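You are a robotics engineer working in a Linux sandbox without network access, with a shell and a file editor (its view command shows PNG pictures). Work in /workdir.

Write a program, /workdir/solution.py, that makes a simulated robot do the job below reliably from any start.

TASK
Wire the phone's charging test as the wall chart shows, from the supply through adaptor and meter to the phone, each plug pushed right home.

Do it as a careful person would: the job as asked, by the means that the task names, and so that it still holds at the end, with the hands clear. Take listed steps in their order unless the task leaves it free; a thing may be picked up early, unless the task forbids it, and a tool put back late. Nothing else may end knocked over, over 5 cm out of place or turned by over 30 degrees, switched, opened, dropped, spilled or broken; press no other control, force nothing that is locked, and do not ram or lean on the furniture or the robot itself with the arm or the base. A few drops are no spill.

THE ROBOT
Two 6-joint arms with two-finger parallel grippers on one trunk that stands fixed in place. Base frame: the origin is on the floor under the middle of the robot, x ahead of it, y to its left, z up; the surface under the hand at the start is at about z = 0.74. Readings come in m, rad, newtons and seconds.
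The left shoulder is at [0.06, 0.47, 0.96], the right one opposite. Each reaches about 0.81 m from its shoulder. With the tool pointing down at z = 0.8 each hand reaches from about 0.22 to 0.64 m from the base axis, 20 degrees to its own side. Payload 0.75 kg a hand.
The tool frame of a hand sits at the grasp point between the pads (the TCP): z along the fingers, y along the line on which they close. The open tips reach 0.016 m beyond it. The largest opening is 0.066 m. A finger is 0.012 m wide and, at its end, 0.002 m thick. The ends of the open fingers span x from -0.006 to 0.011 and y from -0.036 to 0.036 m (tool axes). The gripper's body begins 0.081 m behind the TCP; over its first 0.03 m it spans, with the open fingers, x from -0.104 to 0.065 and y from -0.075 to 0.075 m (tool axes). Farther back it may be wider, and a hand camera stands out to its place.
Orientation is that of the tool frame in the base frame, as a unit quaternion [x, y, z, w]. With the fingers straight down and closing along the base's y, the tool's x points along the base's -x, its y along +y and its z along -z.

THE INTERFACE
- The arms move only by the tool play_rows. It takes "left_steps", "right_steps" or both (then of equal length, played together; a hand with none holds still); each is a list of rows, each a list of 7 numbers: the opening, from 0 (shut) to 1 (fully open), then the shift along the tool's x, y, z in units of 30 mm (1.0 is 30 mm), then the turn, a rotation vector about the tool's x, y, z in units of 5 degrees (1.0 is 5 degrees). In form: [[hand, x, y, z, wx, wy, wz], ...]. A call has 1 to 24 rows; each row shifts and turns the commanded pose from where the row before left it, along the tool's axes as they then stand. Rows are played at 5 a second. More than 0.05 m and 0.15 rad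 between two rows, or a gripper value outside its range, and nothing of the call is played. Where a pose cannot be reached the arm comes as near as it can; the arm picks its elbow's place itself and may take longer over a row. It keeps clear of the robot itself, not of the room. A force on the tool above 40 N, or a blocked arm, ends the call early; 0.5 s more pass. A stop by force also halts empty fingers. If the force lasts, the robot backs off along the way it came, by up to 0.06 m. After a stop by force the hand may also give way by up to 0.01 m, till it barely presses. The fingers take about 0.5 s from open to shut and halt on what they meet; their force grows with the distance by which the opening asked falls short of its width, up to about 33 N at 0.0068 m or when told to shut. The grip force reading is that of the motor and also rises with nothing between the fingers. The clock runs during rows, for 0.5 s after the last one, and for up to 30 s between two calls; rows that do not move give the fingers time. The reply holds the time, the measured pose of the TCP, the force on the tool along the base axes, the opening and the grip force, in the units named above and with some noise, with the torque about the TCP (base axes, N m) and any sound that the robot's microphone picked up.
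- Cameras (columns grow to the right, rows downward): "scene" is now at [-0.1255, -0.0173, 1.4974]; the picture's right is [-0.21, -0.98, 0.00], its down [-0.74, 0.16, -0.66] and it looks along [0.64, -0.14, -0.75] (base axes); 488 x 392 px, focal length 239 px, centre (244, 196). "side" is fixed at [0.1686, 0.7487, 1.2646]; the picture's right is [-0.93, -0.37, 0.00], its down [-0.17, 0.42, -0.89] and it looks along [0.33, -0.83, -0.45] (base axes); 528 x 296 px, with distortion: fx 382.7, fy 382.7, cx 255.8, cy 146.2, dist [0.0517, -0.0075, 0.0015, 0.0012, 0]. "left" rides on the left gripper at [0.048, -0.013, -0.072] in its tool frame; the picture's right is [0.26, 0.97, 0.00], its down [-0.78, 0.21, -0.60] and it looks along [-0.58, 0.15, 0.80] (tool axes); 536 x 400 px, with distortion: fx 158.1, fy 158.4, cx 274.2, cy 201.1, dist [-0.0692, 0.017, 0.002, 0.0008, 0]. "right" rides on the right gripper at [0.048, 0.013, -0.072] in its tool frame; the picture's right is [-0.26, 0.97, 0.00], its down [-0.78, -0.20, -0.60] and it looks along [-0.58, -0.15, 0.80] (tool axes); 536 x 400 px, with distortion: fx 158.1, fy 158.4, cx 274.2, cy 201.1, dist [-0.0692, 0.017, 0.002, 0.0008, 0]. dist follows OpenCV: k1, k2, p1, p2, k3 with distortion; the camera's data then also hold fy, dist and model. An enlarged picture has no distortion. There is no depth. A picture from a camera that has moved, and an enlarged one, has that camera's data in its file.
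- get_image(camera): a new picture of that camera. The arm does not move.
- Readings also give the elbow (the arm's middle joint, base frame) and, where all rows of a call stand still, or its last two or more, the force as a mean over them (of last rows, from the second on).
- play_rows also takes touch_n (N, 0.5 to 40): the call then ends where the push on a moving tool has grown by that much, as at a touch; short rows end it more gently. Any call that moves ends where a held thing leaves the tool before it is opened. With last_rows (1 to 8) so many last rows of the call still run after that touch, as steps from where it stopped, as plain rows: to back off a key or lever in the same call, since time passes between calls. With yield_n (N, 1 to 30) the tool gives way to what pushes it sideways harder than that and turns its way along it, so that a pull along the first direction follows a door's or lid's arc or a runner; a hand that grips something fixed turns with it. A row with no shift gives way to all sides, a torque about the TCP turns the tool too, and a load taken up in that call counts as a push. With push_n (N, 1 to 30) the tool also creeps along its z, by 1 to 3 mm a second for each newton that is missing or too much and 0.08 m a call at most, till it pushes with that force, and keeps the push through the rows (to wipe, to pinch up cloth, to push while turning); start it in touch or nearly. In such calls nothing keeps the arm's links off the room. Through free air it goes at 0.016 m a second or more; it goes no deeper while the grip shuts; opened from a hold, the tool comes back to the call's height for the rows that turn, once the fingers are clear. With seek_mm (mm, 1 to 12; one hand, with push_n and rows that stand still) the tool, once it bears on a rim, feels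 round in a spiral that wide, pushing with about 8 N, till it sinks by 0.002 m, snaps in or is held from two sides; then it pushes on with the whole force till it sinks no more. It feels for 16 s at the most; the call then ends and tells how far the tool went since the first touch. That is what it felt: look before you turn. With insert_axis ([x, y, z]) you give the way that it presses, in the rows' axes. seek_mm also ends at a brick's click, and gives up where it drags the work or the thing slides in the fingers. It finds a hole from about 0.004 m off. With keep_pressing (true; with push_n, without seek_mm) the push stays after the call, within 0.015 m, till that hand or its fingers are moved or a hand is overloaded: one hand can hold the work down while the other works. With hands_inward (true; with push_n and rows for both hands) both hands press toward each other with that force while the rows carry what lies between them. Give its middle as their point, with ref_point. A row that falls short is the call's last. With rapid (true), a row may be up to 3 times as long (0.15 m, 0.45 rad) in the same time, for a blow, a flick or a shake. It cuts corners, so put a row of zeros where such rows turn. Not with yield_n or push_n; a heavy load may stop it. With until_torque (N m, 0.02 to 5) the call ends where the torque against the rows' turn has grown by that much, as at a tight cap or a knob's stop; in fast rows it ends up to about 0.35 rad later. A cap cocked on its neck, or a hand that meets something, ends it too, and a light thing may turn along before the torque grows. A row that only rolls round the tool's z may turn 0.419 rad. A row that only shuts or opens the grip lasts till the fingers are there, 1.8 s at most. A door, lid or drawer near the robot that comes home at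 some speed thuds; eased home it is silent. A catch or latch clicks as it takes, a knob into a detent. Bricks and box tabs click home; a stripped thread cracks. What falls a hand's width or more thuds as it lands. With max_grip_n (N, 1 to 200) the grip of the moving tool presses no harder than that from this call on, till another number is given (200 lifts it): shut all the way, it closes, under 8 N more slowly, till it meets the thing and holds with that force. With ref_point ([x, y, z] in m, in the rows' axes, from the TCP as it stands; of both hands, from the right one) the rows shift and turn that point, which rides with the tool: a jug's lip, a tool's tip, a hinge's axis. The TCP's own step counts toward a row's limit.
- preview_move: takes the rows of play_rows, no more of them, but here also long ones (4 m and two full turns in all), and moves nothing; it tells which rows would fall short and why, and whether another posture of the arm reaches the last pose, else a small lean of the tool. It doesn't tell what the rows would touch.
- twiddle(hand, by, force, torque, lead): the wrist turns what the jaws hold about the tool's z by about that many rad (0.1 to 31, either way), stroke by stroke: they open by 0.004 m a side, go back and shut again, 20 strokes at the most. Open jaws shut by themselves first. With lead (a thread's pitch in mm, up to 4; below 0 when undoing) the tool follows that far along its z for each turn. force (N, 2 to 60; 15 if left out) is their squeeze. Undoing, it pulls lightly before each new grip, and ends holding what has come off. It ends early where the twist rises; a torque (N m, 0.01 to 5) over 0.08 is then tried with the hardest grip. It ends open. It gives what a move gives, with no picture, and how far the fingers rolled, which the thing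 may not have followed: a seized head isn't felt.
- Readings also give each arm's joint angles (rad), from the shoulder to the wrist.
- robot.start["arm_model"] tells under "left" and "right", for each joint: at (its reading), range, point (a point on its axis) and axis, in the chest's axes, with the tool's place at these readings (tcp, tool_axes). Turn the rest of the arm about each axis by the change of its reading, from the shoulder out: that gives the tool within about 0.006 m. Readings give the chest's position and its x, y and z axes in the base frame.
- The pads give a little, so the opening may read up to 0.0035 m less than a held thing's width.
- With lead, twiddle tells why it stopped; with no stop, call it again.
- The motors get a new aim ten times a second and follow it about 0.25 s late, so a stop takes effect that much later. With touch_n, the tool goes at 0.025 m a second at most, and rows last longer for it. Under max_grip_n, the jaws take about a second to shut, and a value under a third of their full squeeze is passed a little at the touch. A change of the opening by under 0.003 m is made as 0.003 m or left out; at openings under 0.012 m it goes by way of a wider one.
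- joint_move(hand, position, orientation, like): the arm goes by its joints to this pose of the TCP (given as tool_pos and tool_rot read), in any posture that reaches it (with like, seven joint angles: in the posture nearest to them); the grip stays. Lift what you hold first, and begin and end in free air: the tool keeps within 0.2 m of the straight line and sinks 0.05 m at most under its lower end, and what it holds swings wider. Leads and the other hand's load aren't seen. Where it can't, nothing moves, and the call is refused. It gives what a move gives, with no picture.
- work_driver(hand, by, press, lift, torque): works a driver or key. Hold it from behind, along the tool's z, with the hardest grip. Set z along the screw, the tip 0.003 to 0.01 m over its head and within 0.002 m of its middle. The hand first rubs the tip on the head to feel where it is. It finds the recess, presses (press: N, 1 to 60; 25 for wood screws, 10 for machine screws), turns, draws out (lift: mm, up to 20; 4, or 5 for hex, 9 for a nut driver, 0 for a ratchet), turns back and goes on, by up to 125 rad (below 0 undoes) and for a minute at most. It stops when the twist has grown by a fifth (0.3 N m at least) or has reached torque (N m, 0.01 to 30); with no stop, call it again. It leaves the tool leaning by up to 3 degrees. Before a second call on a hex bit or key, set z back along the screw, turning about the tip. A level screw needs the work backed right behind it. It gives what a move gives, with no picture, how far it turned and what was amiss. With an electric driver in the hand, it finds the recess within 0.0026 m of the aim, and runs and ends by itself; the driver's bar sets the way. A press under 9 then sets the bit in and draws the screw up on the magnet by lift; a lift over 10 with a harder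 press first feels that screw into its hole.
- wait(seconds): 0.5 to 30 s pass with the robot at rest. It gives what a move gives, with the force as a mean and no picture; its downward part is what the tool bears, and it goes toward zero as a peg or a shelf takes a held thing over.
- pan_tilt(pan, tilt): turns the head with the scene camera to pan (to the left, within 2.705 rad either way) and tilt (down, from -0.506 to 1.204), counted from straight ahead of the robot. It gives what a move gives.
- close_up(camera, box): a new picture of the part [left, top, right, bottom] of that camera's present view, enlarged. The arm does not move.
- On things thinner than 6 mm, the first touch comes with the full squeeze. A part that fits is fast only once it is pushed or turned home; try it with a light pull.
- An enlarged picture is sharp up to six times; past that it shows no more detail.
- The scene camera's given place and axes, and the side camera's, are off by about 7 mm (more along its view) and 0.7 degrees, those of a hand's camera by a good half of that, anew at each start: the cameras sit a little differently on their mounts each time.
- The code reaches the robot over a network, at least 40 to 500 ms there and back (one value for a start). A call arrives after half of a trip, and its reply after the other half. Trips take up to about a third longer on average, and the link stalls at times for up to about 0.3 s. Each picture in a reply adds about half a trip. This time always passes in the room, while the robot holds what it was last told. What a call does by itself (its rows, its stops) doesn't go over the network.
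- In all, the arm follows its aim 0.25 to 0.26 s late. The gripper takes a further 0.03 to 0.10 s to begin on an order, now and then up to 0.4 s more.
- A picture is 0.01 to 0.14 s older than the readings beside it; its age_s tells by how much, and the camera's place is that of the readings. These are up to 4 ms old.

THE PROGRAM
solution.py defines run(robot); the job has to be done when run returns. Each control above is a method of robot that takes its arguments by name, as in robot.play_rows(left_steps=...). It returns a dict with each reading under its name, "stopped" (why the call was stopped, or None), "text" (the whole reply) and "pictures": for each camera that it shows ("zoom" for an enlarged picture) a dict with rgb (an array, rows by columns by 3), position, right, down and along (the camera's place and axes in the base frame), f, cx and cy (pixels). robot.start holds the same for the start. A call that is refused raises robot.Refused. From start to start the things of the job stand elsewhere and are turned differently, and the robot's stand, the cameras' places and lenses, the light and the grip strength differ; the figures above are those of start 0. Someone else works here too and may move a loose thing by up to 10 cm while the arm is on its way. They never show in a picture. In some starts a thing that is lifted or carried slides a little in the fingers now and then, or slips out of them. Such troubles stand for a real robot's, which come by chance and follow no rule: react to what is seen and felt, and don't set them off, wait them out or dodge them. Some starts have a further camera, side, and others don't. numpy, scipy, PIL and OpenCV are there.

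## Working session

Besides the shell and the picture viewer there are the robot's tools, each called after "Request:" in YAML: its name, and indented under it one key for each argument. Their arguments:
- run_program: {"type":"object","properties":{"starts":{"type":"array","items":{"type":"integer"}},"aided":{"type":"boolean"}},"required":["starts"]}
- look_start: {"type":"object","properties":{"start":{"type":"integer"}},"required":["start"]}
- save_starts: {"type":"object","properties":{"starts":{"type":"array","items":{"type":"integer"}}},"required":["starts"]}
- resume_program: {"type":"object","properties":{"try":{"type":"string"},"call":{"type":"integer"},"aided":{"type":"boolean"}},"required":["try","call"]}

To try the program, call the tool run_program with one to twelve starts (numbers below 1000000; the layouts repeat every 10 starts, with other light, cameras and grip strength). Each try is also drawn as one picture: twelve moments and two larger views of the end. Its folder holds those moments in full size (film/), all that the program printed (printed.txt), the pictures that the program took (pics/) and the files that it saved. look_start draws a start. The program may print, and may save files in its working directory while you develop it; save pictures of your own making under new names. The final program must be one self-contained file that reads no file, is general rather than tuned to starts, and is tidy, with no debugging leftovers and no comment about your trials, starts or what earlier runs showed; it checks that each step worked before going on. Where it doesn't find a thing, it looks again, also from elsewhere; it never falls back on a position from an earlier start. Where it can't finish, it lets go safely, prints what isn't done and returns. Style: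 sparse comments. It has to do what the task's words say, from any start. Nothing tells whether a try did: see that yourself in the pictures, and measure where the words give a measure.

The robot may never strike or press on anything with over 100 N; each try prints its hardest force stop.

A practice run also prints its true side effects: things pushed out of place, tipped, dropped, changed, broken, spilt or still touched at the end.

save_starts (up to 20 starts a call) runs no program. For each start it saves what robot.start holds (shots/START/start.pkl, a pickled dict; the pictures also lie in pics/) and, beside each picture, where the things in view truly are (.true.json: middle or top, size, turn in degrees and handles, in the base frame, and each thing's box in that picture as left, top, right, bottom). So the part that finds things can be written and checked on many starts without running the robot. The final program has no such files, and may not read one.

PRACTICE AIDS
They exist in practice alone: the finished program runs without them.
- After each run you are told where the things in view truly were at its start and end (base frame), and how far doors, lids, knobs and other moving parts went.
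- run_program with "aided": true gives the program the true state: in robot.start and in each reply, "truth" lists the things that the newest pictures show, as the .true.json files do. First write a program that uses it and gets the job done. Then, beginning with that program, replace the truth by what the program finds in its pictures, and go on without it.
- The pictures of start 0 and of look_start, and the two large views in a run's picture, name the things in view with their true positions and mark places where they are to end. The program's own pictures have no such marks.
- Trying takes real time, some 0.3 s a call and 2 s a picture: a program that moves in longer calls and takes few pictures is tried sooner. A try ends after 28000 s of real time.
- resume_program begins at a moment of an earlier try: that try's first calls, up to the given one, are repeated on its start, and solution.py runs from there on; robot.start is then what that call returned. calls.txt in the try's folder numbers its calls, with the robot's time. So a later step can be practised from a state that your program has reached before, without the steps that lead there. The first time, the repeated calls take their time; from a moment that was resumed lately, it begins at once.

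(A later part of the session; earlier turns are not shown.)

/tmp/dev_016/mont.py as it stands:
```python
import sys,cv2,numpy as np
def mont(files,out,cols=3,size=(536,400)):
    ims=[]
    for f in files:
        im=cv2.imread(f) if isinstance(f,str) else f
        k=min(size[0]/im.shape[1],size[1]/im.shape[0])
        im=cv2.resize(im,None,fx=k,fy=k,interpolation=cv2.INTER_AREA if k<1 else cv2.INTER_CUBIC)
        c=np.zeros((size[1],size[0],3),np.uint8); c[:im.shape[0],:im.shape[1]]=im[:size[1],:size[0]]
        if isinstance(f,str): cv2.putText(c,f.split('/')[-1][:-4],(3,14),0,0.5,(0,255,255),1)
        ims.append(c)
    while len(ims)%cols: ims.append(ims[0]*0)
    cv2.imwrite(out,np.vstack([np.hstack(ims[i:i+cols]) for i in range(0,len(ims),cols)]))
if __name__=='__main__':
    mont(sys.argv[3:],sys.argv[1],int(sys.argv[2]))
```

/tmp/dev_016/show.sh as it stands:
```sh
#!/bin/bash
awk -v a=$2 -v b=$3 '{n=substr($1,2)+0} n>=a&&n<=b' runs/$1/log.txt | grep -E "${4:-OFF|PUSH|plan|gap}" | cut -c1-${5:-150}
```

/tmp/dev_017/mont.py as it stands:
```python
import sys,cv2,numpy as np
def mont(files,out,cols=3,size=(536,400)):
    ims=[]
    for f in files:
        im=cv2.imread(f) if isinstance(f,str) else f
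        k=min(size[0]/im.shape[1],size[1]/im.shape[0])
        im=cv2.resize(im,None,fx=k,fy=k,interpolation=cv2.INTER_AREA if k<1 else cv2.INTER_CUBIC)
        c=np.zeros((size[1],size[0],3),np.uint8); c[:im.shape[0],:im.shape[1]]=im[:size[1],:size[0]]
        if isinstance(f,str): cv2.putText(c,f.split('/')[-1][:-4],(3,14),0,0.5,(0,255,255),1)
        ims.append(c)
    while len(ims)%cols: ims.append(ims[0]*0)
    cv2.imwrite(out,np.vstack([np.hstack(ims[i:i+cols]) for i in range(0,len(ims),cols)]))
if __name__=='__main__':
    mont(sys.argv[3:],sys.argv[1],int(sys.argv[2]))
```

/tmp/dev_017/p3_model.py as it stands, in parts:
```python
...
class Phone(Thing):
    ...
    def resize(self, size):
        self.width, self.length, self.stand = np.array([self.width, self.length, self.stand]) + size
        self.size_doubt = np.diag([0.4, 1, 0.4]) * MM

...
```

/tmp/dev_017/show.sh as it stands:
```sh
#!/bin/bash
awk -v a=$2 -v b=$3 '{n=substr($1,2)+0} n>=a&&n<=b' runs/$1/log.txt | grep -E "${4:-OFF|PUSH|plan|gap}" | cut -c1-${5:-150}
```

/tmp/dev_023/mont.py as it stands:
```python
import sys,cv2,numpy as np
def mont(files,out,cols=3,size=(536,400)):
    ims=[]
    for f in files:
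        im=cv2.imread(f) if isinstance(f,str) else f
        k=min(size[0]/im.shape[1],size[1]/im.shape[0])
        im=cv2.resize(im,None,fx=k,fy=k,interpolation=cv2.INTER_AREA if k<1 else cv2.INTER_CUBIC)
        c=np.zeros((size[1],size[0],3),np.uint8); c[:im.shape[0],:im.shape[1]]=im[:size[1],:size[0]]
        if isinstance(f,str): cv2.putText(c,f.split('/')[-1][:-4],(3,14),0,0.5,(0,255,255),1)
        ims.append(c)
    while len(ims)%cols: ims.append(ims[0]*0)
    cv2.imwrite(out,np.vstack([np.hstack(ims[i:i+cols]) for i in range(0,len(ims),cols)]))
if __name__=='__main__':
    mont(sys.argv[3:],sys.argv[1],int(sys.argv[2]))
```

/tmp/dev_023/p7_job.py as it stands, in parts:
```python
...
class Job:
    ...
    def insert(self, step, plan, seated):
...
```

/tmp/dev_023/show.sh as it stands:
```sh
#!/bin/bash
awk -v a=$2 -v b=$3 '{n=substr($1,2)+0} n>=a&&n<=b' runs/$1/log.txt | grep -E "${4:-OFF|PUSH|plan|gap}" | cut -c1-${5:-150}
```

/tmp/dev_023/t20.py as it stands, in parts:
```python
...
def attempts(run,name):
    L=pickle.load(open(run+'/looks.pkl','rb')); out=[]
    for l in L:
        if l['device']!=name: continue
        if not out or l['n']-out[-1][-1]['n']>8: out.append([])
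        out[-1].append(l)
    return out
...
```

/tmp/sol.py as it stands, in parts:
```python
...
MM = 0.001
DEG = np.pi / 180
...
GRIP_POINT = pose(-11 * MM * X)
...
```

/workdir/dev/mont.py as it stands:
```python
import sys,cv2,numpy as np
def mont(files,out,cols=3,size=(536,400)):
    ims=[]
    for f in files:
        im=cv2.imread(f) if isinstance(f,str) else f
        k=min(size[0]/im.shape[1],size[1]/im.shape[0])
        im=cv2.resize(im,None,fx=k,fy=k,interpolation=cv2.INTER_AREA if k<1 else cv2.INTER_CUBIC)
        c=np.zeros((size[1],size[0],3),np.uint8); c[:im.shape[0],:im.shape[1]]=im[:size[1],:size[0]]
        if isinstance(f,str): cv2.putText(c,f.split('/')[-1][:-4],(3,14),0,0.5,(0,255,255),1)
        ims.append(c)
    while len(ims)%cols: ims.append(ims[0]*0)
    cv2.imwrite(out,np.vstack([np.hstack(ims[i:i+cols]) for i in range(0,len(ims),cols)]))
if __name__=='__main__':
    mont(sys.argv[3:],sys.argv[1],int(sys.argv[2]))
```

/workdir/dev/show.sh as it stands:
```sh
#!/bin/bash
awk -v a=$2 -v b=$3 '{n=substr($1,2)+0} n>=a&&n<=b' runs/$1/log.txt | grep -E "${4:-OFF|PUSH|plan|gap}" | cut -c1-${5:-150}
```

View /tmp/m.png

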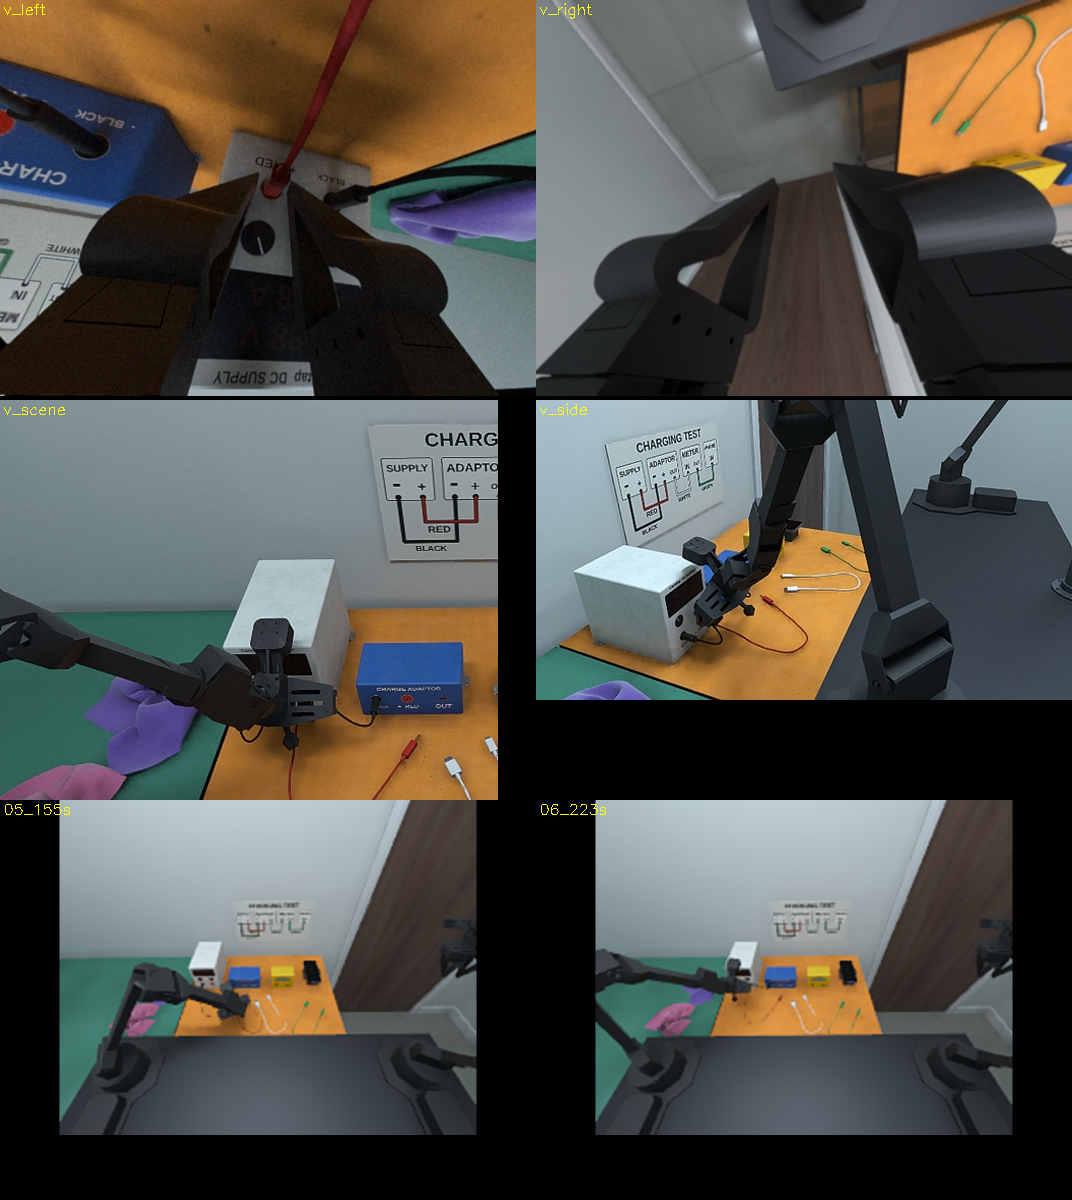

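```bash
cd /workdir; ls dev | tr '\n' ' '; grep -l "pkl" dev/*.py | head -20; ls shots | head -30 | tr '\n' ' '; ls /tmp/*.py | tr '\n' ' '
```

```text
adaptor.pkl an1.py an2.py an3.py an4.py ba.py build.sh dbg.py e1.py e2.py e3.py e4.py e5.py e6.py fba.py fba2.py insock.py lib0.py log.txt meter.pkl mont.py old_p2.txt old_p3.txt old_p6.txt p1_geom.py p2_fit.py p3_model.py p4_arm.py p5_see.py p6_hand.py p7_job.py p9_dbg.py pba.py ph.py phba.py phba2.py phone.pkl pushes.py seat.py show.sh sum.py supply.pkl t1.py t10.py t11.py t12.py t13.py t2.py t20.py t21.py t22.py t23.py t3.py t4.py t5.py t6.py t7.py t8.py t9.py tops.py util.py x1.py x2.py zs.py dev/an1.py
dev/an2.py
dev/an3.py
dev/an4.py
dev/ba.py
dev/e5.py
dev/fba.py
dev/lib0.py
dev/p9_dbg.py
dev/ph.py
dev/phba.py
dev/phba2.py
dev/t10.py
dev/t11.py
dev/t20.py
dev/t21.py
dev/t22.py
dev/t23.py
dev/t3.py
dev/t4.py
0 1 10 11 12 13 14 15 16 17 18 19 2 3 4 5 6 7 8 9 /tmp/a.py /tmp/e1.py /tmp/e2.py /tmp/ed.py /tmp/sol.py /tmp/sol_020.py /tmp/sol_023.py /tmp/x3.py 
```

```bash
cd /workdir; cat dev/x1.py | head -60; echo ------; cat /tmp/x3.py | head -70; echo -----; cat dev/t23.py; echo ----; cat dev/seat.py
```

```text
def experiment(self, arm, plug, held, device, label, place):
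    rng = np.random.default_rng(1)
    S = place @ pose(device.sockets[label])
    axis = S[:3, 0]
    def tool(gap, y=0, z=0):
        return place @ pose(device.sockets[label]) @ pose((-plug.pin - gap, y, z)) @ inv(held)
    def measure():
        h, p = self.look(arm, plug, held, device, label, place, 1.5, 0.3, 0.55, carry(arm.pose, PAD + 0.01 * X))
        return h, p
    if (device.name, label) in (("supply", "-"), ("meter", "IN")):
        sag = arm.sag.copy()
        for profile in ("ease", "steps", "big", "dither"):
            errs = []
            for k in range(7):
                y, z = rng.uniform(-1.5, 1.5, 2) * MM
                goal = tool(0.007, y, z)
                q = arm.posture_for(goal)
                rate = np.linalg.solve(arm.forward(q)[1], np.r_[axis, 0, 0, 0]); way = np.sign(rate)
                back = way * np.maximum(np.abs(rate) * 8 * MM, 1.5 * arm.FRICTION)
                F = way * arm.FRICTION
                if profile == "ease":
                    aims = [q + sag - back - F] * 2 + [q + sag + F - back * s for s in (0.7, 0.4, 0.2, 0.05, 0)]
                elif profile == "steps":
                    aims = [q + sag - back - F] * 2 + [q + sag + F - back * s for s in (0.8, 0.4, 0)]
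                elif profile == "big":
                    aims = [q + sag - back - F] * 3 + [q + sag + F]
                else:
                    aims = [q + sag - (back + F) * s for s in (1, 1, -0.8, -0.8, 0.6, 0.6, -0.5, -0.5, 0.4, 0.4, -0.3, -0.3, 0.2, 0.2, 0)]
                arm.play(aims)
                h, p = measure()
                e = step_of(inv(p @ pose(device.sockets[label])) @ arm.pose @ held @ pose(plug.pin * X))
                errs.append(e[:3] / MM - np.array([-7, y / MM, z / MM]))
                note("ARR", profile, errs[-1], (arm.q - q) * 1000)
            note("STAT", profile, np.mean(errs, 0), np.std(errs, 0, ddof=1))
    for attempt in range(6):
        arm.arrive(tool(0.002), axis)
        held, place = self.look(arm, plug, held, device, label, place, 1, 0.3, 0.55, carry(arm.pose, PAD + 0.01 * X))
        off = step_of(inv(place @ pose(device.sockets[label])) @ arm.pose @ held @ pose(plug.pin * X))
        note("OFF", off[:3] / MM, off[3:] / DEG)
        if np.abs(off[1:3]).max() > 0.7 * MM:
            continue
        lag = arm.sag + arm.way * arm.FRICTION
        q = arm.posture_for(tool(-0.003))
        arm.play([arm.aim + (q + lag - arm.aim) * k / 2 for k in (1, 2)])
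        held, place = self.look(arm, plug, held, device, label, place, 1.5, 0.3, 0.55, carry(arm.pose, PAD + 0.01 * X))
        off = step_of(inv(place @ pose(device.sockets[label])) @ arm.pose @ held @ pose(plug.pin * X))
        note("ENTER", off[:3] / MM, off[3:] / DEG, arm.force)
        if off[0] > 1.5 * MM:
            break
    else:
        return
    for F in (0, 0, 6, 10, 14, 18, 22, 26, 29):
        depth = min(off[0] + (0.005 if F == 0 else 0.002), plug.pin + 0.001)
        T = tool(-depth)
        q = arm.posture_for(T)
        J = arm.forward(q)[1]
        lever = carry(T, held[:3, 3]) - T[:3, 3]
        push = J.T @ np.r_[F * axis, np.cross(lever, F * axis)] / arm.STIFFNESS
------


def run(robot):
    import pickle
    robot = watch(robot)
    robot.start = pickle.load(open('/workdir/shots/16/start.pkl', 'rb'))
    job = Job(Link(robot))
    job.get_ready()
    for s in job.steps[:5]:
        s.done = True
    for k, forces in ((4, (-2, -4, 0, 6, 12, 16)), (3, (-2, -4, -6, -8, -10, -13, -16, -20)), (2, (4, 8, 12, 16))):
        step = job.steps[k]
        step.done = False
        seated = job.seated(step)
        print(step, 'before', (inv(step.socket) @ seated)[:3, 3] / MM)
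        holds = [Hold(abs(pitch - 40) / 40, pitch) for pitch in range(25, 55, 5)]
        plan = job.best_plan(step.plug, [(0, seated, step.socket)], holds, 0.012)
        hand = plan.hand
        hand.grasp(step.colour, step.plug, plan.lying, plan.hold, plan.first)
        hand.see_held()
        hand.step, hand.place = step, hand.pose @ hand.held @ pose(2 * MM * X) @ inv(step.mouth)
        off = hand.look(4, 1.5)
        print('held', off[:3] / MM, off[3:] / DEG, hand.force)
        axis = hand.socket[:3, 0]
        way = np.sign(np.linalg.solve(hand.forward(hand.q)[1], np.r_[axis, 0, 0, 0]))
        for n in forces:
            hand.ease_to(hand.pressing(hand.tool_for(off[0]), n * axis, hand.held[:3, 3], way * np.sign(n)))
            off = hand.look()
            print(n, off[:3] / MM, off[3:] / DEG, hand.force, job.robot.snapped, job.robot.popped)
            if job.robot.popped:
                job.robot.popped = False
                break
        hand.relax()
        off = hand.look()
        print('relaxed', off[:3] / MM, off[3:] / DEG, hand.force)
        hand.let_go()
        seated = job.seated(step)
        print(step, 'after', None if seated is None else (inv(step.socket) @ seated)[:3, 3] / MM)
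        step.done = True
-----
import sys; sys.path.insert(0,'/workdir/dev')
from t20 import *
def attempts(run):
    out=[]
    for l in pickle.load(open(run+'/looks.pkl','rb')):
        if not out or l['n']-out[-1][-1]['n']>8: out.append([])
        out[-1].append(l)
    return out
def replay(a):
    run,att=a; dev={d.name:d for d in make_devices()}[att[0]['device']]; label=att[0]['label']
    for _,plug,name,lab in WIRING:
        if name==dev.name and lab==label: break
        if name==dev.name: dev.plugs[lab]=plug
    place=att[0]['place']; mouth=pose(dev.sockets[label]); rows=[]; sw=[]
    for k,l in enumerate(att[:14]):
        v=prep(run,l)
        mm,deg=(6,3) if k==0 else (4,1.5) if k==1 else (1.2,0.5) if k<4 else (1.2,0.3)
        fit=find_device(v,dev,place,spread(mm,deg,mouth),3,COARSE[1:])
        if fit.support()[0]<0.6:
            w=find_device(v,dev,place,spread(7,1.5,mouth),8,COARSE)
            if w.merit>fit.merit+3: sw.append((l['n'],'%.2f>%.2f %.0f'%(fit.support()[0],w.support()[0],w.merit-fit.merit),step_of(inv(fit.pose@mouth)@w.pose@mouth)[:3]/MM))
            if w.merit>fit.merit+6: fit=w
        place=v.pose@fit.pose
        off=step_of(inv(place@mouth)@l['pose']@l['held']@pose(KIND[l['kind']].pin*X))
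        rows.append(np.r_[off[:3]/MM,fit.support()[0]])
    return run[-7:],dev.name+label,np.array(rows),sw,att[-1]['snapped'] and len(att)<=14
if __name__=='__main__':
    np.set_printoptions(precision=1,suppress=True,linewidth=220)
    jobs=[(r,a) for r in sorted(sum([glob.glob(x) for x in sys.argv[1:]],[])) for a in attempts(r)]
    with Pool(2) as p: R=p.map(replay,jobs)
    for r in R:
        if r[3]: print(r[0],r[1],*r[3])
    np.set_printoptions(precision=2)
    for k in dict.fromkeys(r[1] for r in R):
        A=np.array([r[2][-1,:3] for r in R if r[1]==k and r[4]]); S=np.concatenate([r[2][:,3] for r in R if r[1]==k])
        print(k.ljust(11),A.mean(0),A.std(0),'x range %.1f %.1f'%(A[:,0].min(),A[:,0].max()),'support',np.percentile(S,[0,5,50]))
----
import sys,re; sys.path.insert(0,'/workdir/dev')
from dbg import *
ims=[]
for run in sys.argv[1:]:
    run='/workdir/runs/'+run
    ls=[l for l in open(run+'/log.txt') if ' seated ' in l][-8:]
    for l in ls[:5]:
        n=int(l[1:l.index(']')]); im=cv2.imread(zoomfile(run,n)); h,w=im.shape[:2]
        c=im[h//2-35:h//2+75,w//2-50:w//2+50]; c=(255*(c/255.)**0.6).astype(np.uint8)
        c=cv2.resize(c,None,fx=2.6,fy=2.6,interpolation=cv2.INTER_CUBIC); cv2.putText(c,run[-7:]+' '+re.search(r'\[(\S+) \S+ \S+\] \(',l).group(1),(3,14),0,0.5,(0,255,255),1); ims.append(c)
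mont(ims,'/tmp/m.png',5,(260,286))
```

```bash
cd /workdir; cat dev/dbg.py dev/t20.py | head -70; cat > dev/t24.py <<'EOF'
import sys; sys.path.insert(0,'/workdir/dev')
from t23 import *
np.set_printoptions(precision=1,suppress=True,linewidth=220)
for r in sorted(sum([glob.glob(x) for x in sys.argv[1:]],[])):
    s=''
    for a in attempts(r):
        v=np.array([[(l['seen']@GRIP_POINT)[1,3]/MM,np.arcsin(l['seen'][1,0])/DEG,np.arcsin(l['seen'][1,2])/DEG] for l in a])
        s+=' %s%s%s y%+.1f w%+.1f/%+.1f'%(a[0]['side'][0].upper(),a[0]['colour'][0],a[0]['kind'][0],v[0,0],v[0,1],v[-1,1])
    print(r[-7:],s)
EOF
python3 dev/t24.py 'runs/02[013]_*'
```

```text
import sys,json,glob,pickle,os,time
sys.path.insert(0,'/workdir/dev')
import numpy as np, cv2
np.set_printoptions(precision=4, suppress=True, linewidth=170)
from mont import mont
def parts(*names):
    g={}
    src=''.join(open(f).read() for n in names for f in sorted(glob.glob(f'/workdir/dev/p{n}_*.py')))
    open('/tmp/sol.py','w').write(src)
    exec(compile(src,'/tmp/sol.py','exec'),g)
    return {k:v for k,v in g.items() if not k.startswith('__')}
def load(f):
    p=json.load(open(f.replace('.png','.json')))
    p['rgb']=cv2.imread(f)[...,::-1].copy(); return p
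def draw(view,fit=None,k=2,pts=None,gain=1.0,label=None,hid=False):
    im=np.clip(255*(view.rgb[...,::-1]/255.0)**(1/gain),0,255).astype(np.uint8)
    if hid: im=np.where(view.hidden[...,None]>0,(im*0.7+np.array([50,0,50])).astype(np.uint8),im)
    im=cv2.resize(im,None,fx=k,fy=k,interpolation=cv2.INTER_CUBIC)
    def dot(u,c): cv2.circle(im,(int(((u[0]+.5)*k-.5)*8),int(((u[1]+.5)*k-.5)*8)),8,c,-1,cv2.LINE_AA,3)
    for ft in ([] if fit is None else fit if isinstance(fit,list) else [fit]):
        i=0
        for v,at in ft.drawn:
            if v is view:
                for u,a in zip(v.pixels(at),ft.agreement[i:i+len(at)]): dot(u,(255,255,0) if a>0.35 else (255,0,255))
            i+=len(at)
    if pts is not None:
        for u in pts:
            if np.all(np.abs(u)<5000): dot(u,(0,255,0))
    if label: cv2.putText(im,label,(3,16*k),0,0.5*k,(255,255,255),k)
    return im
def zoomfile(run,call):
    calls=[int(l.split()[0]) for l in open(run+'/calls.txt') if 'close_up' in l]
    return sorted(glob.glob(run+'/pics/*_zoom.png'))[calls.index(call)]
import sys; sys.path.insert(0,'/workdir/dev')
from dbg import *
G=parts(1,2,3,4,5,6,7); globals().update(G)
from multiprocessing import Pool
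def attempts(run,name):
    L=pickle.load(open(run+'/looks.pkl','rb')); out=[]
    for l in L:
        if l['device']!=name: continue
        if not out or l['n']-out[-1][-1]['n']>8: out.append([])
        out[-1].append(l)
    return out
KIND=dict(test=TEST,wide=WIDE,narrow=NARROW)
def prep(run,l):
    v=View(load(zoomfile(run,l['n']))); v.pose=l['pose']@l['mount']; p=KIND[l['kind']]
    for body in Fingers(l['gap']).bodies: v.hide(carry(inv(l['mount']),body),0.006)
    for part in (p.body,p.sleeve,p.cord,p.metal): v.hide(carry(inv(l['mount'])@l['seen'],part.corners),0.004)
    return v
class Phone2(Phone):
    def __init__(s,**k):
        super().__init__(); s.gx=1.2; s.light=True; s.gap=1; s.__dict__.update(k)
    def edges(s,T):
        e=super().edges(T)
        if s.light:
            e=e+line(MM*np.array([s.gx,-24,46.4]),MM*np.array([s.gx,24,46.4]),X,((55,45,45),(115,115,112)),0,'screen',s.gap*MM)
        return e
def replay(a):
    run,att,devs=a; res=[]
    views=[prep(run,l) for l in att]
    for dev in devs:
        place=att[0]['place']; mouth=pose(dev.sockets[att[0]['label']]); rows=[]
        for k,(l,v) in enumerate(zip(att,views)):
            mm,deg=(6,3) if k==0 else (3,1.5) if k==1 else (1.2,0.5) if k<4 else (1.2,0.3)
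            fit=find_device(v,dev,place,spread(mm,deg,mouth),3,COARSE[1:])
            place=v.pose@fit.pose
            off=step_of(inv(place@mouth)@l['pose']@l['held']@pose(KIND[l['kind']].pin*X))
            rows.append(np.r_[off[:3]/MM,fit.support()[0],fit.support('screen')[0],fit.support('glass')[0],fit.support('IN')[0]])
        res.append(np.array(rows))
start14  Lbt y+0.1 w+0.3/+0.3 Lbt y+0.1 w-0.2/-0.3 Lrt y+0.2 w+0.5/+0.3 Lrt y+0.0 w-1.0/+0.1 Lww y+0.0 w+0.4/+0.3 Rwn y-0.1 w-0.4/-0.9 Rgw y+0.1 w+1.0/+0.2 Rgn y-0.2 w-0.2/-1.0
start15  Lbt y+0.0 w-0.7/-0.2 Lbt y+0.1 w-0.8/-0.3 Lrt y+0.1 w-0.0/+0.2 Lrt y+0.1 w+0.7/+0.9 Rww y-0.1 w-0.3/-0.4 Rwn y-0.1 w-1.7/-0.8 Rgw y+0.2 w+1.8/-0.1 Rgn y-0.4 w+0.2/-0.5
start17  Lbt y+0.2 w-0.2/+0.3 Lbt y-0.0 w-0.7/-0.7 Lrt y+0.3 w+0.6/+0.3 Lrt y+0.1 w-0.1/-0.1 Lww y-0.0 w-0.2/+0.5 Lwn y+0.2 w-0.5/+0.3 Rgw y-0.1 w+0.1/-0.6 Rgn y-0.1 w+0.3/-0.4
start19  Lbt y+0.2 w+0.4/+0.4 Lbt y+0.1 w-0.5/-0.1 Lrt y+0.1 w+0.1/+0.1 Lrt y+0.1 w-0.4/-0.1 Lww y+0.1 w+0.9/+1.1 Lwn y+0.2 w+0.1/+0.9 Rgw y-0.2 w-1.3/-1.6 Rgn y-0.3 w-0.0/+0.5
start16  Lbt y+1.3 w-3.3/-2.9 Lbt y+2.0 w-3.2/+1.0 Lbt y+2.0 w-1.5/-1.9 Lrt y+1.9 w-0.5/-0.8 Lrt y+1.7 w-2.4/-2.0 Lww y+2.1 w+0.0/+0.1 Rwn y-0.1 w-0.2/-1.1 Rgw y-0.1 w-0.0/-0.5 Rgn y-0.2 w-0.5/+0.5 Rgn y-0.3 w-0.2/+0.3
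start18  Lbt y+0.3 w-0.8/-0.2 Lbt y+0.3 w-0.9/-0.8 Lrt y+0.2 w-1.1/-0.7 Rrt y-0.0 w+0.2/-0.7 Rww y+0.0 w+0.5/-0.0 Rwn y-0.0 w+0.0/-0.5 Rgw y-0.1 w+0.3/+0.4 Rgn y-0.2 w-0.7/-1.1
start20  Lbt y+0.2 w+1.0/+0.2 Lbt y+0.2 w+0.3/+0.4 Lbt y+0.2 w+0.5/+0.4 Lbt y+0.1 w+0.0/+0.2 Lrt y-0.0 w-0.1/+0.1 Lrt y+0.3 w+0.9/+0.2 Rww y+0.2 w-0.3/-1.0 Rwn y+0.1 w-0.9/-0.5 Rgw y-0.1 w+0.3/+0.3 Rgn y-0.4 w+0.6/+0.6
start21  Lbt y+0.2 w-0.8/-0.2 Lbt y+0.1 w-0.9/-0.3 Lrt y+0.1 w-1.0/+0.0 Rrt y-0.3 w-5.4/-4.6 Rrt y-0.0 w+0.8/+0.1 Rww y+0.0 w-0.1/-0.6 Rwn y-0.1 w-0.2/-0.9 Rgw y-0.2 w-1.6/-1.2 Rgn y-0.1 w+0.4/-0.0
start22  Lbt y+0.3 w-0.2/+0.4 Lbt y+0.2 w+0.2/+0.7 Lrt y+0.4 w+0.4/+1.0 Lrt y+1.8 w+5.1/+0.2 Lww y+0.0 w+0.6/+0.8 Lww y-0.0 w+0.1/+0.2 Lwn y+0.3 w+0.0/+0.2 Rgw y-0.2 w+0.3/-0.1 Rgn y-0.3 w+0.1/+1.0
start23  Lbt y-0.0 w-0.5/+0.5 Lbt y+0.1 w-0.0/+0.4 Lrt y+0.0 w+0.1/+0.2 Lrt y+0.0 w-0.4/+0.6 Rwn y-0.1 w-3.6/-1.7 Rgw y-0.0 w+0.1/-1.0 Rgn y-0.2 w+0.3/+0.4
start23  Lbt y-0.1 w-1.3/+0.8 Lbt y+0.1 w-0.0/+0.3 Lrt y+0.1 w+0.3/+0.3 Lrt y+0.1 w-0.1/+0.5 Lww y-0.5 w-0.4/-0.1 Rwn y+0.3 w+0.4/-0.3 Rgw y-0.2 w+0.8/+0.1 Rgn y-0.3 w-0.0/+0.6
start24  Lbt y+0.2 w-0.4/+3.6 Lbt y+0.5 w+2.3/+0.2 Lbt y+0.1 w-0.9/+0.1 Lrt y+0.2 w+0.4/-0.0 Lrt y+0.2 w+1.3/+0.9 Lww y+0.1 w+0.3/+0.7 Rwn y+0.1 w+0.1/-1.1 Rwn y-0.3 w+0.3/-0.6 Rgw y-0.2 w+0.3/-0.2 Rgn y-0.5 w-0.8/+0.2
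start25  Lbt y-0.1 w-0.8/-0.0 Lbt y+0.1 w-0.2/+0.2 Lrt y-0.3 w-1.0/-0.1 Lrt y-0.0 w-0.1/-0.1 Rww y-0.2 w-0.5/-0.6 Lww y-0.2 w-0.4/+0.3 Rwn y-0.1 w-2.0/-1.5 Rgw y-0.1 w+0.3/-1.2 Rgn y-0.4 w+0.1/-0.5
start26  Lbt y+0.1 w+0.1/-0.3 Lbt y+0.1 w-0.4/-0.3 Lrt y+0.2 w-0.1/-0.4 Lrt y+0.2 w+0.1/+0.3 Lbt y+0.2 w-0.0/-0.7 Lrt y+0.1 w-0.4/+0.0 Lww y+0.1 w-0.2/+0.6 Rwn y+0.1 w-0.2/-0.3 Rgw y-0.2 w+0.4/-0.6 Rgn y-0.5 w-0.6/+0.5
start27  Lbt y+0.1 w-0.2/-0.0 Lbt y+0.1 w-0.2/-0.5 Lrt y+0.2 w+0.9/+0.7 Lrt y+0.1 w-0.3/+0.1 Lww y+0.0 w+0.7/+0.9 Lwn y+0.3 w-0.2/+0.5 Rgw y-0.1 w-0.1/-1.0 Rgn y-0.1 w-0.1/+0.5
start28  Lbt y+0.3 w-0.2/-0.3 Lbt y+0.3 w-0.3/+0.4 Lrt y-0.2 w-1.5/-0.2 Rrt y-0.2 w-1.3/-1.0 Rww y-0.1 w-0.8/-0.8 Rwn y+0.0 w-0.1/-0.4 Rgw y-0.1 w-1.3/-0.7 Rgn y-0.2 w+0.0/-0.2
```

```bash
cd /workdir; grep -h " fingers " runs/02[013]_*/log.txt | cut -c1-110; python3 dev/mont.py /tmp/m.png 3 runs/021_start16/s00[5-6]_fingers.jpg runs/021_start16/s012_*.jpg runs/023_start24/s00[5-6]_fingers.jpg runs/021_start20/s005_fingers.jpg
```

```text
[11] #5 fingers (0.824 131) [1.09 0.84 -0.64 -0.08 0.19 0.21]
[15] #6 fingers (0.815 149) [0.449 -0.371 0.458 0.050 0.408 -0.010]
[11] #5 fingers (0.873 144) [0.89 -0.76 -0.96 -0.00 -0.34 0.30]
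[15] #6 fingers (0.868 151) [-0.48 -0.08 1.24 -0.23 -0.44 0.51]
[11] #5 fingers (0.8 142) [0.59 0.60 0.96 0.17 0.01 0.17]
[15] #6 fingers (0.805 147) [-0.50 0.35 1.48 0.29 0.11 0.46]
[11] #5 fingers (0.761 133) [-0.05 0.64 -1.33 0.53 -0.46 0.50]
[15] #6 fingers (0.801 150) [0.273 -0.432 0.165 -0.181 0.105 -0.397]
[11] #5 fingers (0.628 131) [-0.07 1.37 -0.54 -0.00 1.85 -2.23]
[15] #6 fingers (0.84 123) [0.07 0.92 -2.42 -0.58 0.09 -1.35]
[11] #5 fingers (0.769 153) [0.30 -0.64 2.48 -0.41 -1.27 0.42]
[15] #6 fingers (0.786 152) [0.06 -0.70 0.25 -0.35 1.26 -0.24]
[11] #5 fingers (0.832 135) [-0.22 0.56 -1.05 0.21 -0.71 -0.81]
[15] #6 fingers (0.89 134) [-0.75 1.36 0.45 0.32 0.38 1.98]
[11] #5 fingers (0.7 138) [0.92 0.05 -1.04 0.43 -0.08 0.12]
[15] #6 fingers (0.862 144) [-0.19 0.53 0.29 0.32 0.66 -1.50]
[11] #5 fingers (0.742 135) [-0.67 -0.70 -2.75 -0.07 -1.11 -0.12]
[15] #6 fingers (0.763 138) [-0.081 0.719 -0.539 0.088 -0.041 0.577]
[11] #5 fingers (0.785 135) [-0.287 0.751 -0.618 0.156 0.121 0.199]
[15] #6 fingers (0.83 137) [0.08 -0.90 -2.83 0.89 1.35 -1.07]
[322] SETBACK the fingers have not closed on the wide plug
[11] #5 fingers (0.783 135) [-0.286 0.751 -0.619 0.156 0.120 0.199]
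[15] #6 fingers (0.83 137) [0.09 -0.90 -2.83 0.88 1.35 -1.07]
[200] SETBACK the fingers have not closed on the wide plug
[11] #5 fingers (0.78 149) [-0.25 -1.24 -0.88 0.20 -0.10 0.37]
[15] #6 fingers (0.791 135) [0.05 0.60 -1.38 0.05 0.01 0.78]
[11] #5 fingers (0.847 149) [0.50 -0.30 1.19 -0.05 0.69 -0.10]
[15] #6 fingers (0.885 134) [-0.64 0.61 -0.76 -0.63 -1.13 -0.62]
[11] #5 fingers (0.652 140) [-0.27 0.83 0.21 -0.42 -0.29 0.29]
[15] #6 fingers (0.821 145) [-0.77 -0.04 -0.15 -0.19 1.46 -0.45]
[11] #5 fingers (0.82 144) [-0.13 0.25 0.26 -0.96 -0.26 -0.63]
[15] #6 fingers (0.835 150) [-0.40 -0.83 -0.61 0.07 0.53 -0.20]
[11] #5 fingers (0.77 134) [1.33 0.71 -0.54 0.78 -0.79 -0.49]
[15] #6 fingers (0.845 133) [0.76 0.81 -1.11 0.61 0.25 -0.28]
```

View /tmp/m.png

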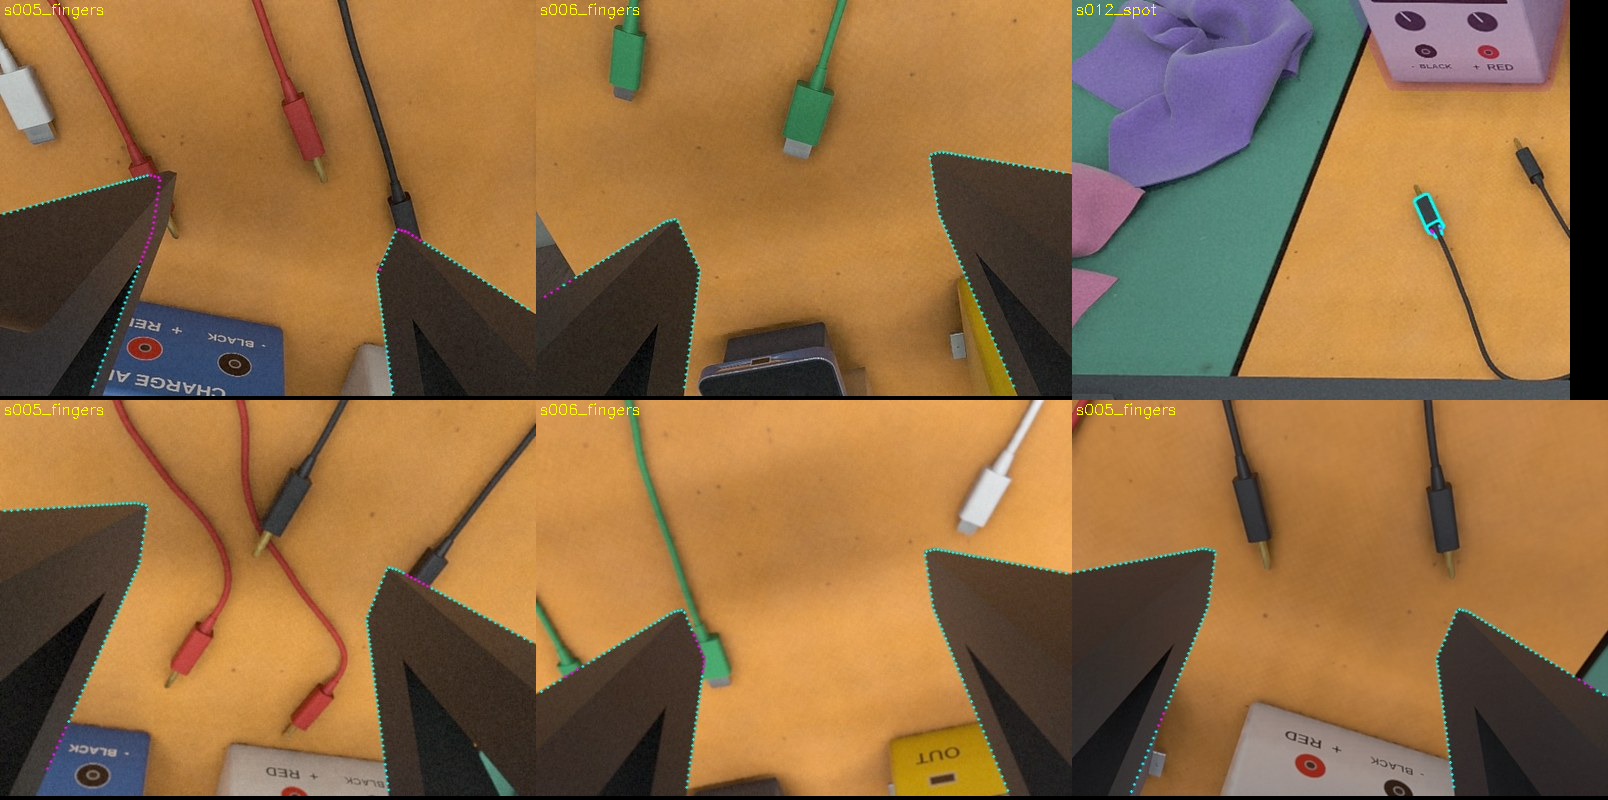

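```bash
cd /workdir; cat dev/t22.py; dev/show.sh 023_start25 98 202 'OFF|PUSH|plan|gap|TEXT|SETB|seated|WIDER|TAP|=====' 150 | awk '/PUSH/{p=$0; sub(/.*PUSH/,"p",p); next} /TAP/{p=$0; sub(/.*TAP/,"T",p); next} {print $0, p; p=""}'
```

```text
import sys,re; sys.path.insert(0,'/workdir/dev')
from dbg import *
G=parts(1,2,3,4,5,6,7); globals().update(G)
from multiprocessing import Pool
KIND=dict(test=TEST,wide=WIDE,narrow=NARROW)
def attempts(run):
    out=[]
    for l in pickle.load(open(run+'/looks.pkl','rb')):
        if not out or l['n']-out[-1][-1]['n']>8: out.append([])
        out[-1].append(l)
    return out
def one(a):
    run,att=a; l=att[0]; pitch=None
    for t in open(run+'/log.txt'):
        n=int(t[1:t.index(']')])
        if n>=l['n']: break
        m=re.search(r'plan \w+ (\d+)/',t)
        if m: pitch=int(m.group(1))
        if ' held ' in t: first=n
    v=View(load(zoomfile(run,first))); plug=KIND[l['kind']]; mount=l['mount']
    fingers=[Solid(b) for b in Fingers(l['gap']).bodies[:2]]
    plug.screen=lambda P: np.any([b.hides(carry(mount,P),mount[:3,3]) for b in fingers],0)
    start=inv(mount)@Hold(0,pitch).held; doubt=spread((3,0.5,2),(1.5,7,2),GRIP_POINT)
    f0=search([v],plug,start,doubt,5,COARSE)
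    F=[f0,search([v],plug,start,doubt,2,COARSE[2:]),search([v],plug,start,doubt,2,COARSE[3:])]
    b=max(F,key=lambda f:f.support()[0])
    ref=inv(mount)@att[min(2,len(att)-1)]['seen']
    e=[carry(inv(ref)@f.pose,plug.pin*X)/MM-plug.pin*X/MM for f in (f0,b)]
    im=None
    if np.linalg.norm(e[0]-e[1])>0.8:
        u=v.pixels(carry(f0.pose,-0.012*X)).astype(int); ims=[draw(v,f,2,gain=1.5)[max(0,2*u[1]-200):2*u[1]+180,max(0,2*u[0]-150):2*u[0]+150] for f in (f0,b)]
        im=np.hstack(ims); cv2.putText(im,'%s %d %.2f %.2f'%(run[-7:],first,f0.support()[0],b.support()[0]),(3,14),0,0.5,(0,255,255),1)
    return run[-7:],first,l['colour'],e[0],e[1],im
if __name__=='__main__':
    np.set_printoptions(precision=1,suppress=True,linewidth=220)
    jobs=[(r,a) for r in sorted(sum([glob.glob(x) for x in sys.argv[1:]],[])) for a in attempts(r)]
    with Pool(2) as p: R=p.map(one,jobs)
    print(len(R),[np.percentile([np.linalg.norm(r[k]) for r in R],[50,90,100]) for k in (3,4)])
    for r in R:
        if r[5] is not None: print(*r[:5])
    mont([r[5] for r in R if r[5] is not None][:12],'/tmp/m.png',3,(440,280))
[98] #52 seated (0.786 129) 0.974 [1.34 -0.02 0.34] (0.692 295) 
[98] ===== red test supply + 
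[100] plan left 40/0 0.351 [0.99 0.80 1.56 -1.12 0.61 1.86] [0.61 0.57 1.88 -1.37 0.40 1.90] 
[110] gap 9.7 [-1.20 1.70 0.00] 
[114] OFF [-40.9 -2.4 75.1] [0.11 -1.42 0.06] [6.0 -6.8 -4.2] 
[117] OFF [-16.4 -1.8 -3.2] [0.41 -0.87 0.16] [-5.7 4.2 3.6] 
[119] OFF [-3.34 0.83 1.18] [-0.479 0.305 -0.059] [-5.9 2.6 3.0] T False [0.200 0.200]
[121] OFF [-4.4 1.0 -0.6] [0.136 0.222 0.237] [-6.0 3.3 3.5] T False [0.200 0.200]
[123] OFF [2.61 -1.01 1.71] [0.307 -0.748 -0.400] [-6.7 2.0 3.3] T True [0.200 0.200]
[125] OFF [6.5 -1.0 1.8] [0.045 -0.474 -0.505] [-11.9 3.2 3.2] p 8
[127] OFF [8.7 -1.0 1.7] [-0.186 -0.261 -0.472] [-14.7 3.1 3.3] p 11
[129] OFF [8.7 -1.0 1.7] [-0.073 -0.001 -0.290] [-25.5 7.0 6.7] p 14
[131] OFF [9.5 -1.1 1.8] [-0.017 -0.473 -0.026] [-25.3 4.8 5.3] p 17
[133] OFF [9.8 -1.2 2.0] [0.082 -0.710 -0.412] [-31.6 7.0 6.9] p 20
[135] OFF [10.3 -1.2 2.1] [0.16 -0.92 -0.57] [-33.2 7.1 6.2] p 23
[137] OFF [10.4 -1.1 2.6] [0.27 -1.25 -0.75] [-36.3 6.2 6.1] p 26
[140] OFF [-0.66 -1.55 -1.45] [-0.109 0.541 -0.447] [-9.9 2.1 2.3] T True [0.200 0.200]
[142] OFF [-0.500 0.731 -0.667] [-0.231 0.091 0.162] [-14.8 5.7 5.3] T True [0.200 0.200]
[144] OFF [-0.47 0.58 -0.90] [-0.435 0.272 0.448] [-16.0 1.5 5.6] p 8
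[147] OFF [-0.368 0.558 0.434] [-0.205 0.073 0.420] [-9.4 0.6 5.4] T True [0.200 0.400]
[149] OFF [-0.279 0.417 0.403] [-0.188 -0.006 0.347] [-18.4 5.5 6.4] p 8
[152] OFF [-0.390 0.600 -0.018] [-0.151 0.464 0.132] [-12.4 4.3 4.4] T True [-0.200 0.400]
[154] OFF [-0.309 0.550 -0.180] [-0.377 0.605 0.599] [-19.9 5.7 5.5] p 8
[157] OFF [2.61 -1.21 2.37] [-0.029 -0.716 -0.361] [-5.0 1.6 2.9] T True [-0.400 0.400]
[159] OFF [4.3 -1.1 2.0] [-0.186 0.309 -0.084] [-11.7 3.6 2.2] p 8
[161] OFF [6.9 -1.0 2.1] [-0.346 -0.322 -0.242] [-11.0 2.6 1.6] p 11
[163] OFF [8.5 -1.1 2.0] [-0.235 -0.027 -0.455] [-18.3 4.6 2.1] p 14
[165] OFF [9.0 -1.1 2.1] [-0.135 -0.356 -0.345] [-26.9 6.8 8.3] p 17
[167] OFF [9.7 -1.1 2.3] [-0.09 -0.86 -0.24] [-29.9 6.5 8.3] p 20
[169] OFF [10.0 -1.1 2.1] [-0.034 -0.546 -0.331] [-30.9 5.4 5.0] p 23
[171] OFF [9.9 -1.1 2.1] [0.020 -0.356 -0.410] [-35.1 7.3 5.8] p 26
[173] OFF [12.8 -0.8 2.6] [-0.27 -1.43 -1.07] [-29.6 2.5 1.9] p 29
[174] TEXT (heard: snap) 
[175] TEXT (heard: pop) 
[176] OFF [-0.44 0.88 0.58] [0.065 -0.065 0.173] [-6.7 -0.8 3.1] T True [-0.400 0.400]
[178] OFF [-0.293 0.596 0.623] [0.115 0.304 -0.035] [-12.8 4.1 4.5] T True [-0.400 0.400]
[180] OFF [-0.197 0.550 0.640] [-0.078 0.189 0.455] [-14.1 2.9 4.3] p 8
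[183] OFF [-0.29 1.97 0.72] [0.076 0.428 -0.086] [-10.4 5.0 4.5] T True [-0.600 0.200]
[185] OFF [1.89 -0.85 2.19] [0.166 -0.487 -0.235] [-6.1 2.4 2.0] T True [-0.600 0.200]
[187] OFF [3.15 -0.88 1.81] [0.000 0.346 -0.213] [-10.3 2.2 1.3] p 8
[189] OFF [5.4 -0.9 1.8] [-0.022 -0.253 -0.110] [-12.0 -0.4 1.4] p 11
[191] OFF [7.8 -0.7 0.7] [0.06 1.28 -0.54] [-15.0 1.0 -0.5] p 14
[193] OFF [10.9 -0.6 0.3] [-0.192 0.772 0.221] [-16.7 -0.8 1.5] p 17
[194] TEXT (heard: snap) p 20
[195] OFF [14.9 -0.2 0.9] [0.255 -0.200 -0.400] [-16.3 -0.4 -1.6] 
[202] #134 seated (0.811 129) 0.999 [1.43 0.30 0.42] (0.714 336) p 13
[202] ===== check 
```

```bash
cd /workdir; dev/show.sh 023_start25 110 196 '#.*held' 150 | awk '{print $1,$2,$4,$6,$7,$8,$9,$10,$11}' | sed -n '1,8p;33,42p'; cat > dev/crops.py <<'EOF'
import cv2,glob,sys,numpy as np
# run box k...
r='/workdir/runs/'+sys.argv[1]; x,y,w,h=map(int,sys.argv[2].split(','))
ims=[]
for k in map(int,sys.argv[3:]):
    f=glob.glob(r+'/s%03d_*'%k)[0]; im=cv2.imread(f)
    c=im[y:y+h,x:x+w]; c=cv2.resize(c,None,fx=360/w,fy=360/w,interpolation=cv2.INTER_CUBIC)
    c=(255*(c/255.)**0.8).astype(np.uint8)
    cv2.putText(c,f.split('/')[-1],(3,20),0,0.6,(0,255,255),1); ims.append(c)
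while len(ims)%4: ims.append(ims[0]*0)
cv2.imwrite('/tmp/m.png',np.vstack([np.hstack(ims[i:i+4]) for i in range(0,len(ims),4)]))
EOF
python3 dev/crops.py 023_start25 190,140,160,190 58 59 61 63 67 71 128 130
```

```text
[112] #57 (0.889 [-0.38 -0.48 1.35] [0.23 -1.58 -0.79]
[114] #58 (0.832 [0.249 -0.012 0.043] [-0.028 -0.257 -0.155]
[117] #60 (0.778 [-0.075 -0.013 -0.000] [0.026 -0.053 -0.031]
[119] #62 (0.812 [-0.104 -0.054 -0.033] [-0.013 0.454 -0.016]
[121] #64 (0.822 [-0.058 0.011 -0.061] [-0.038 0.210 0.045]
[123] #66 (0.819 [0.005 -0.035 0.161] [-0.004 -0.382 -0.051]
[125] #68 (0.828 [-0.011 -0.013 0.074] [0.010 -0.128 -0.023]
[127] #70 (0.824 [-0.100 -0.008 0.064] [-0.038 -0.027 0.010]
[183] #120 (0.768 [0.008 -0.024 -0.084] [0.032 0.180 -0.025]
[185] #122 (0.792 [0.045 -0.001 0.083] [0.058 -0.175 -0.035]
[187] #124 (0.823 [-0.174 0.045 -0.213] [0.029 0.540 0.141]
[189] #126 (0.816 [0.003 0.029 0.041] [-0.014 -0.073 0.056]
[191] #128 (0.825 [-0.113 0.074 -0.724] [-0.10 1.56 0.14]
[193] #130 (0.863 [0.091 0.102 -0.379] [-0.084 0.671 0.135]
[195] #132 (0.873 [0.054 0.112 -0.084] [-0.033 0.106 0.182]
```

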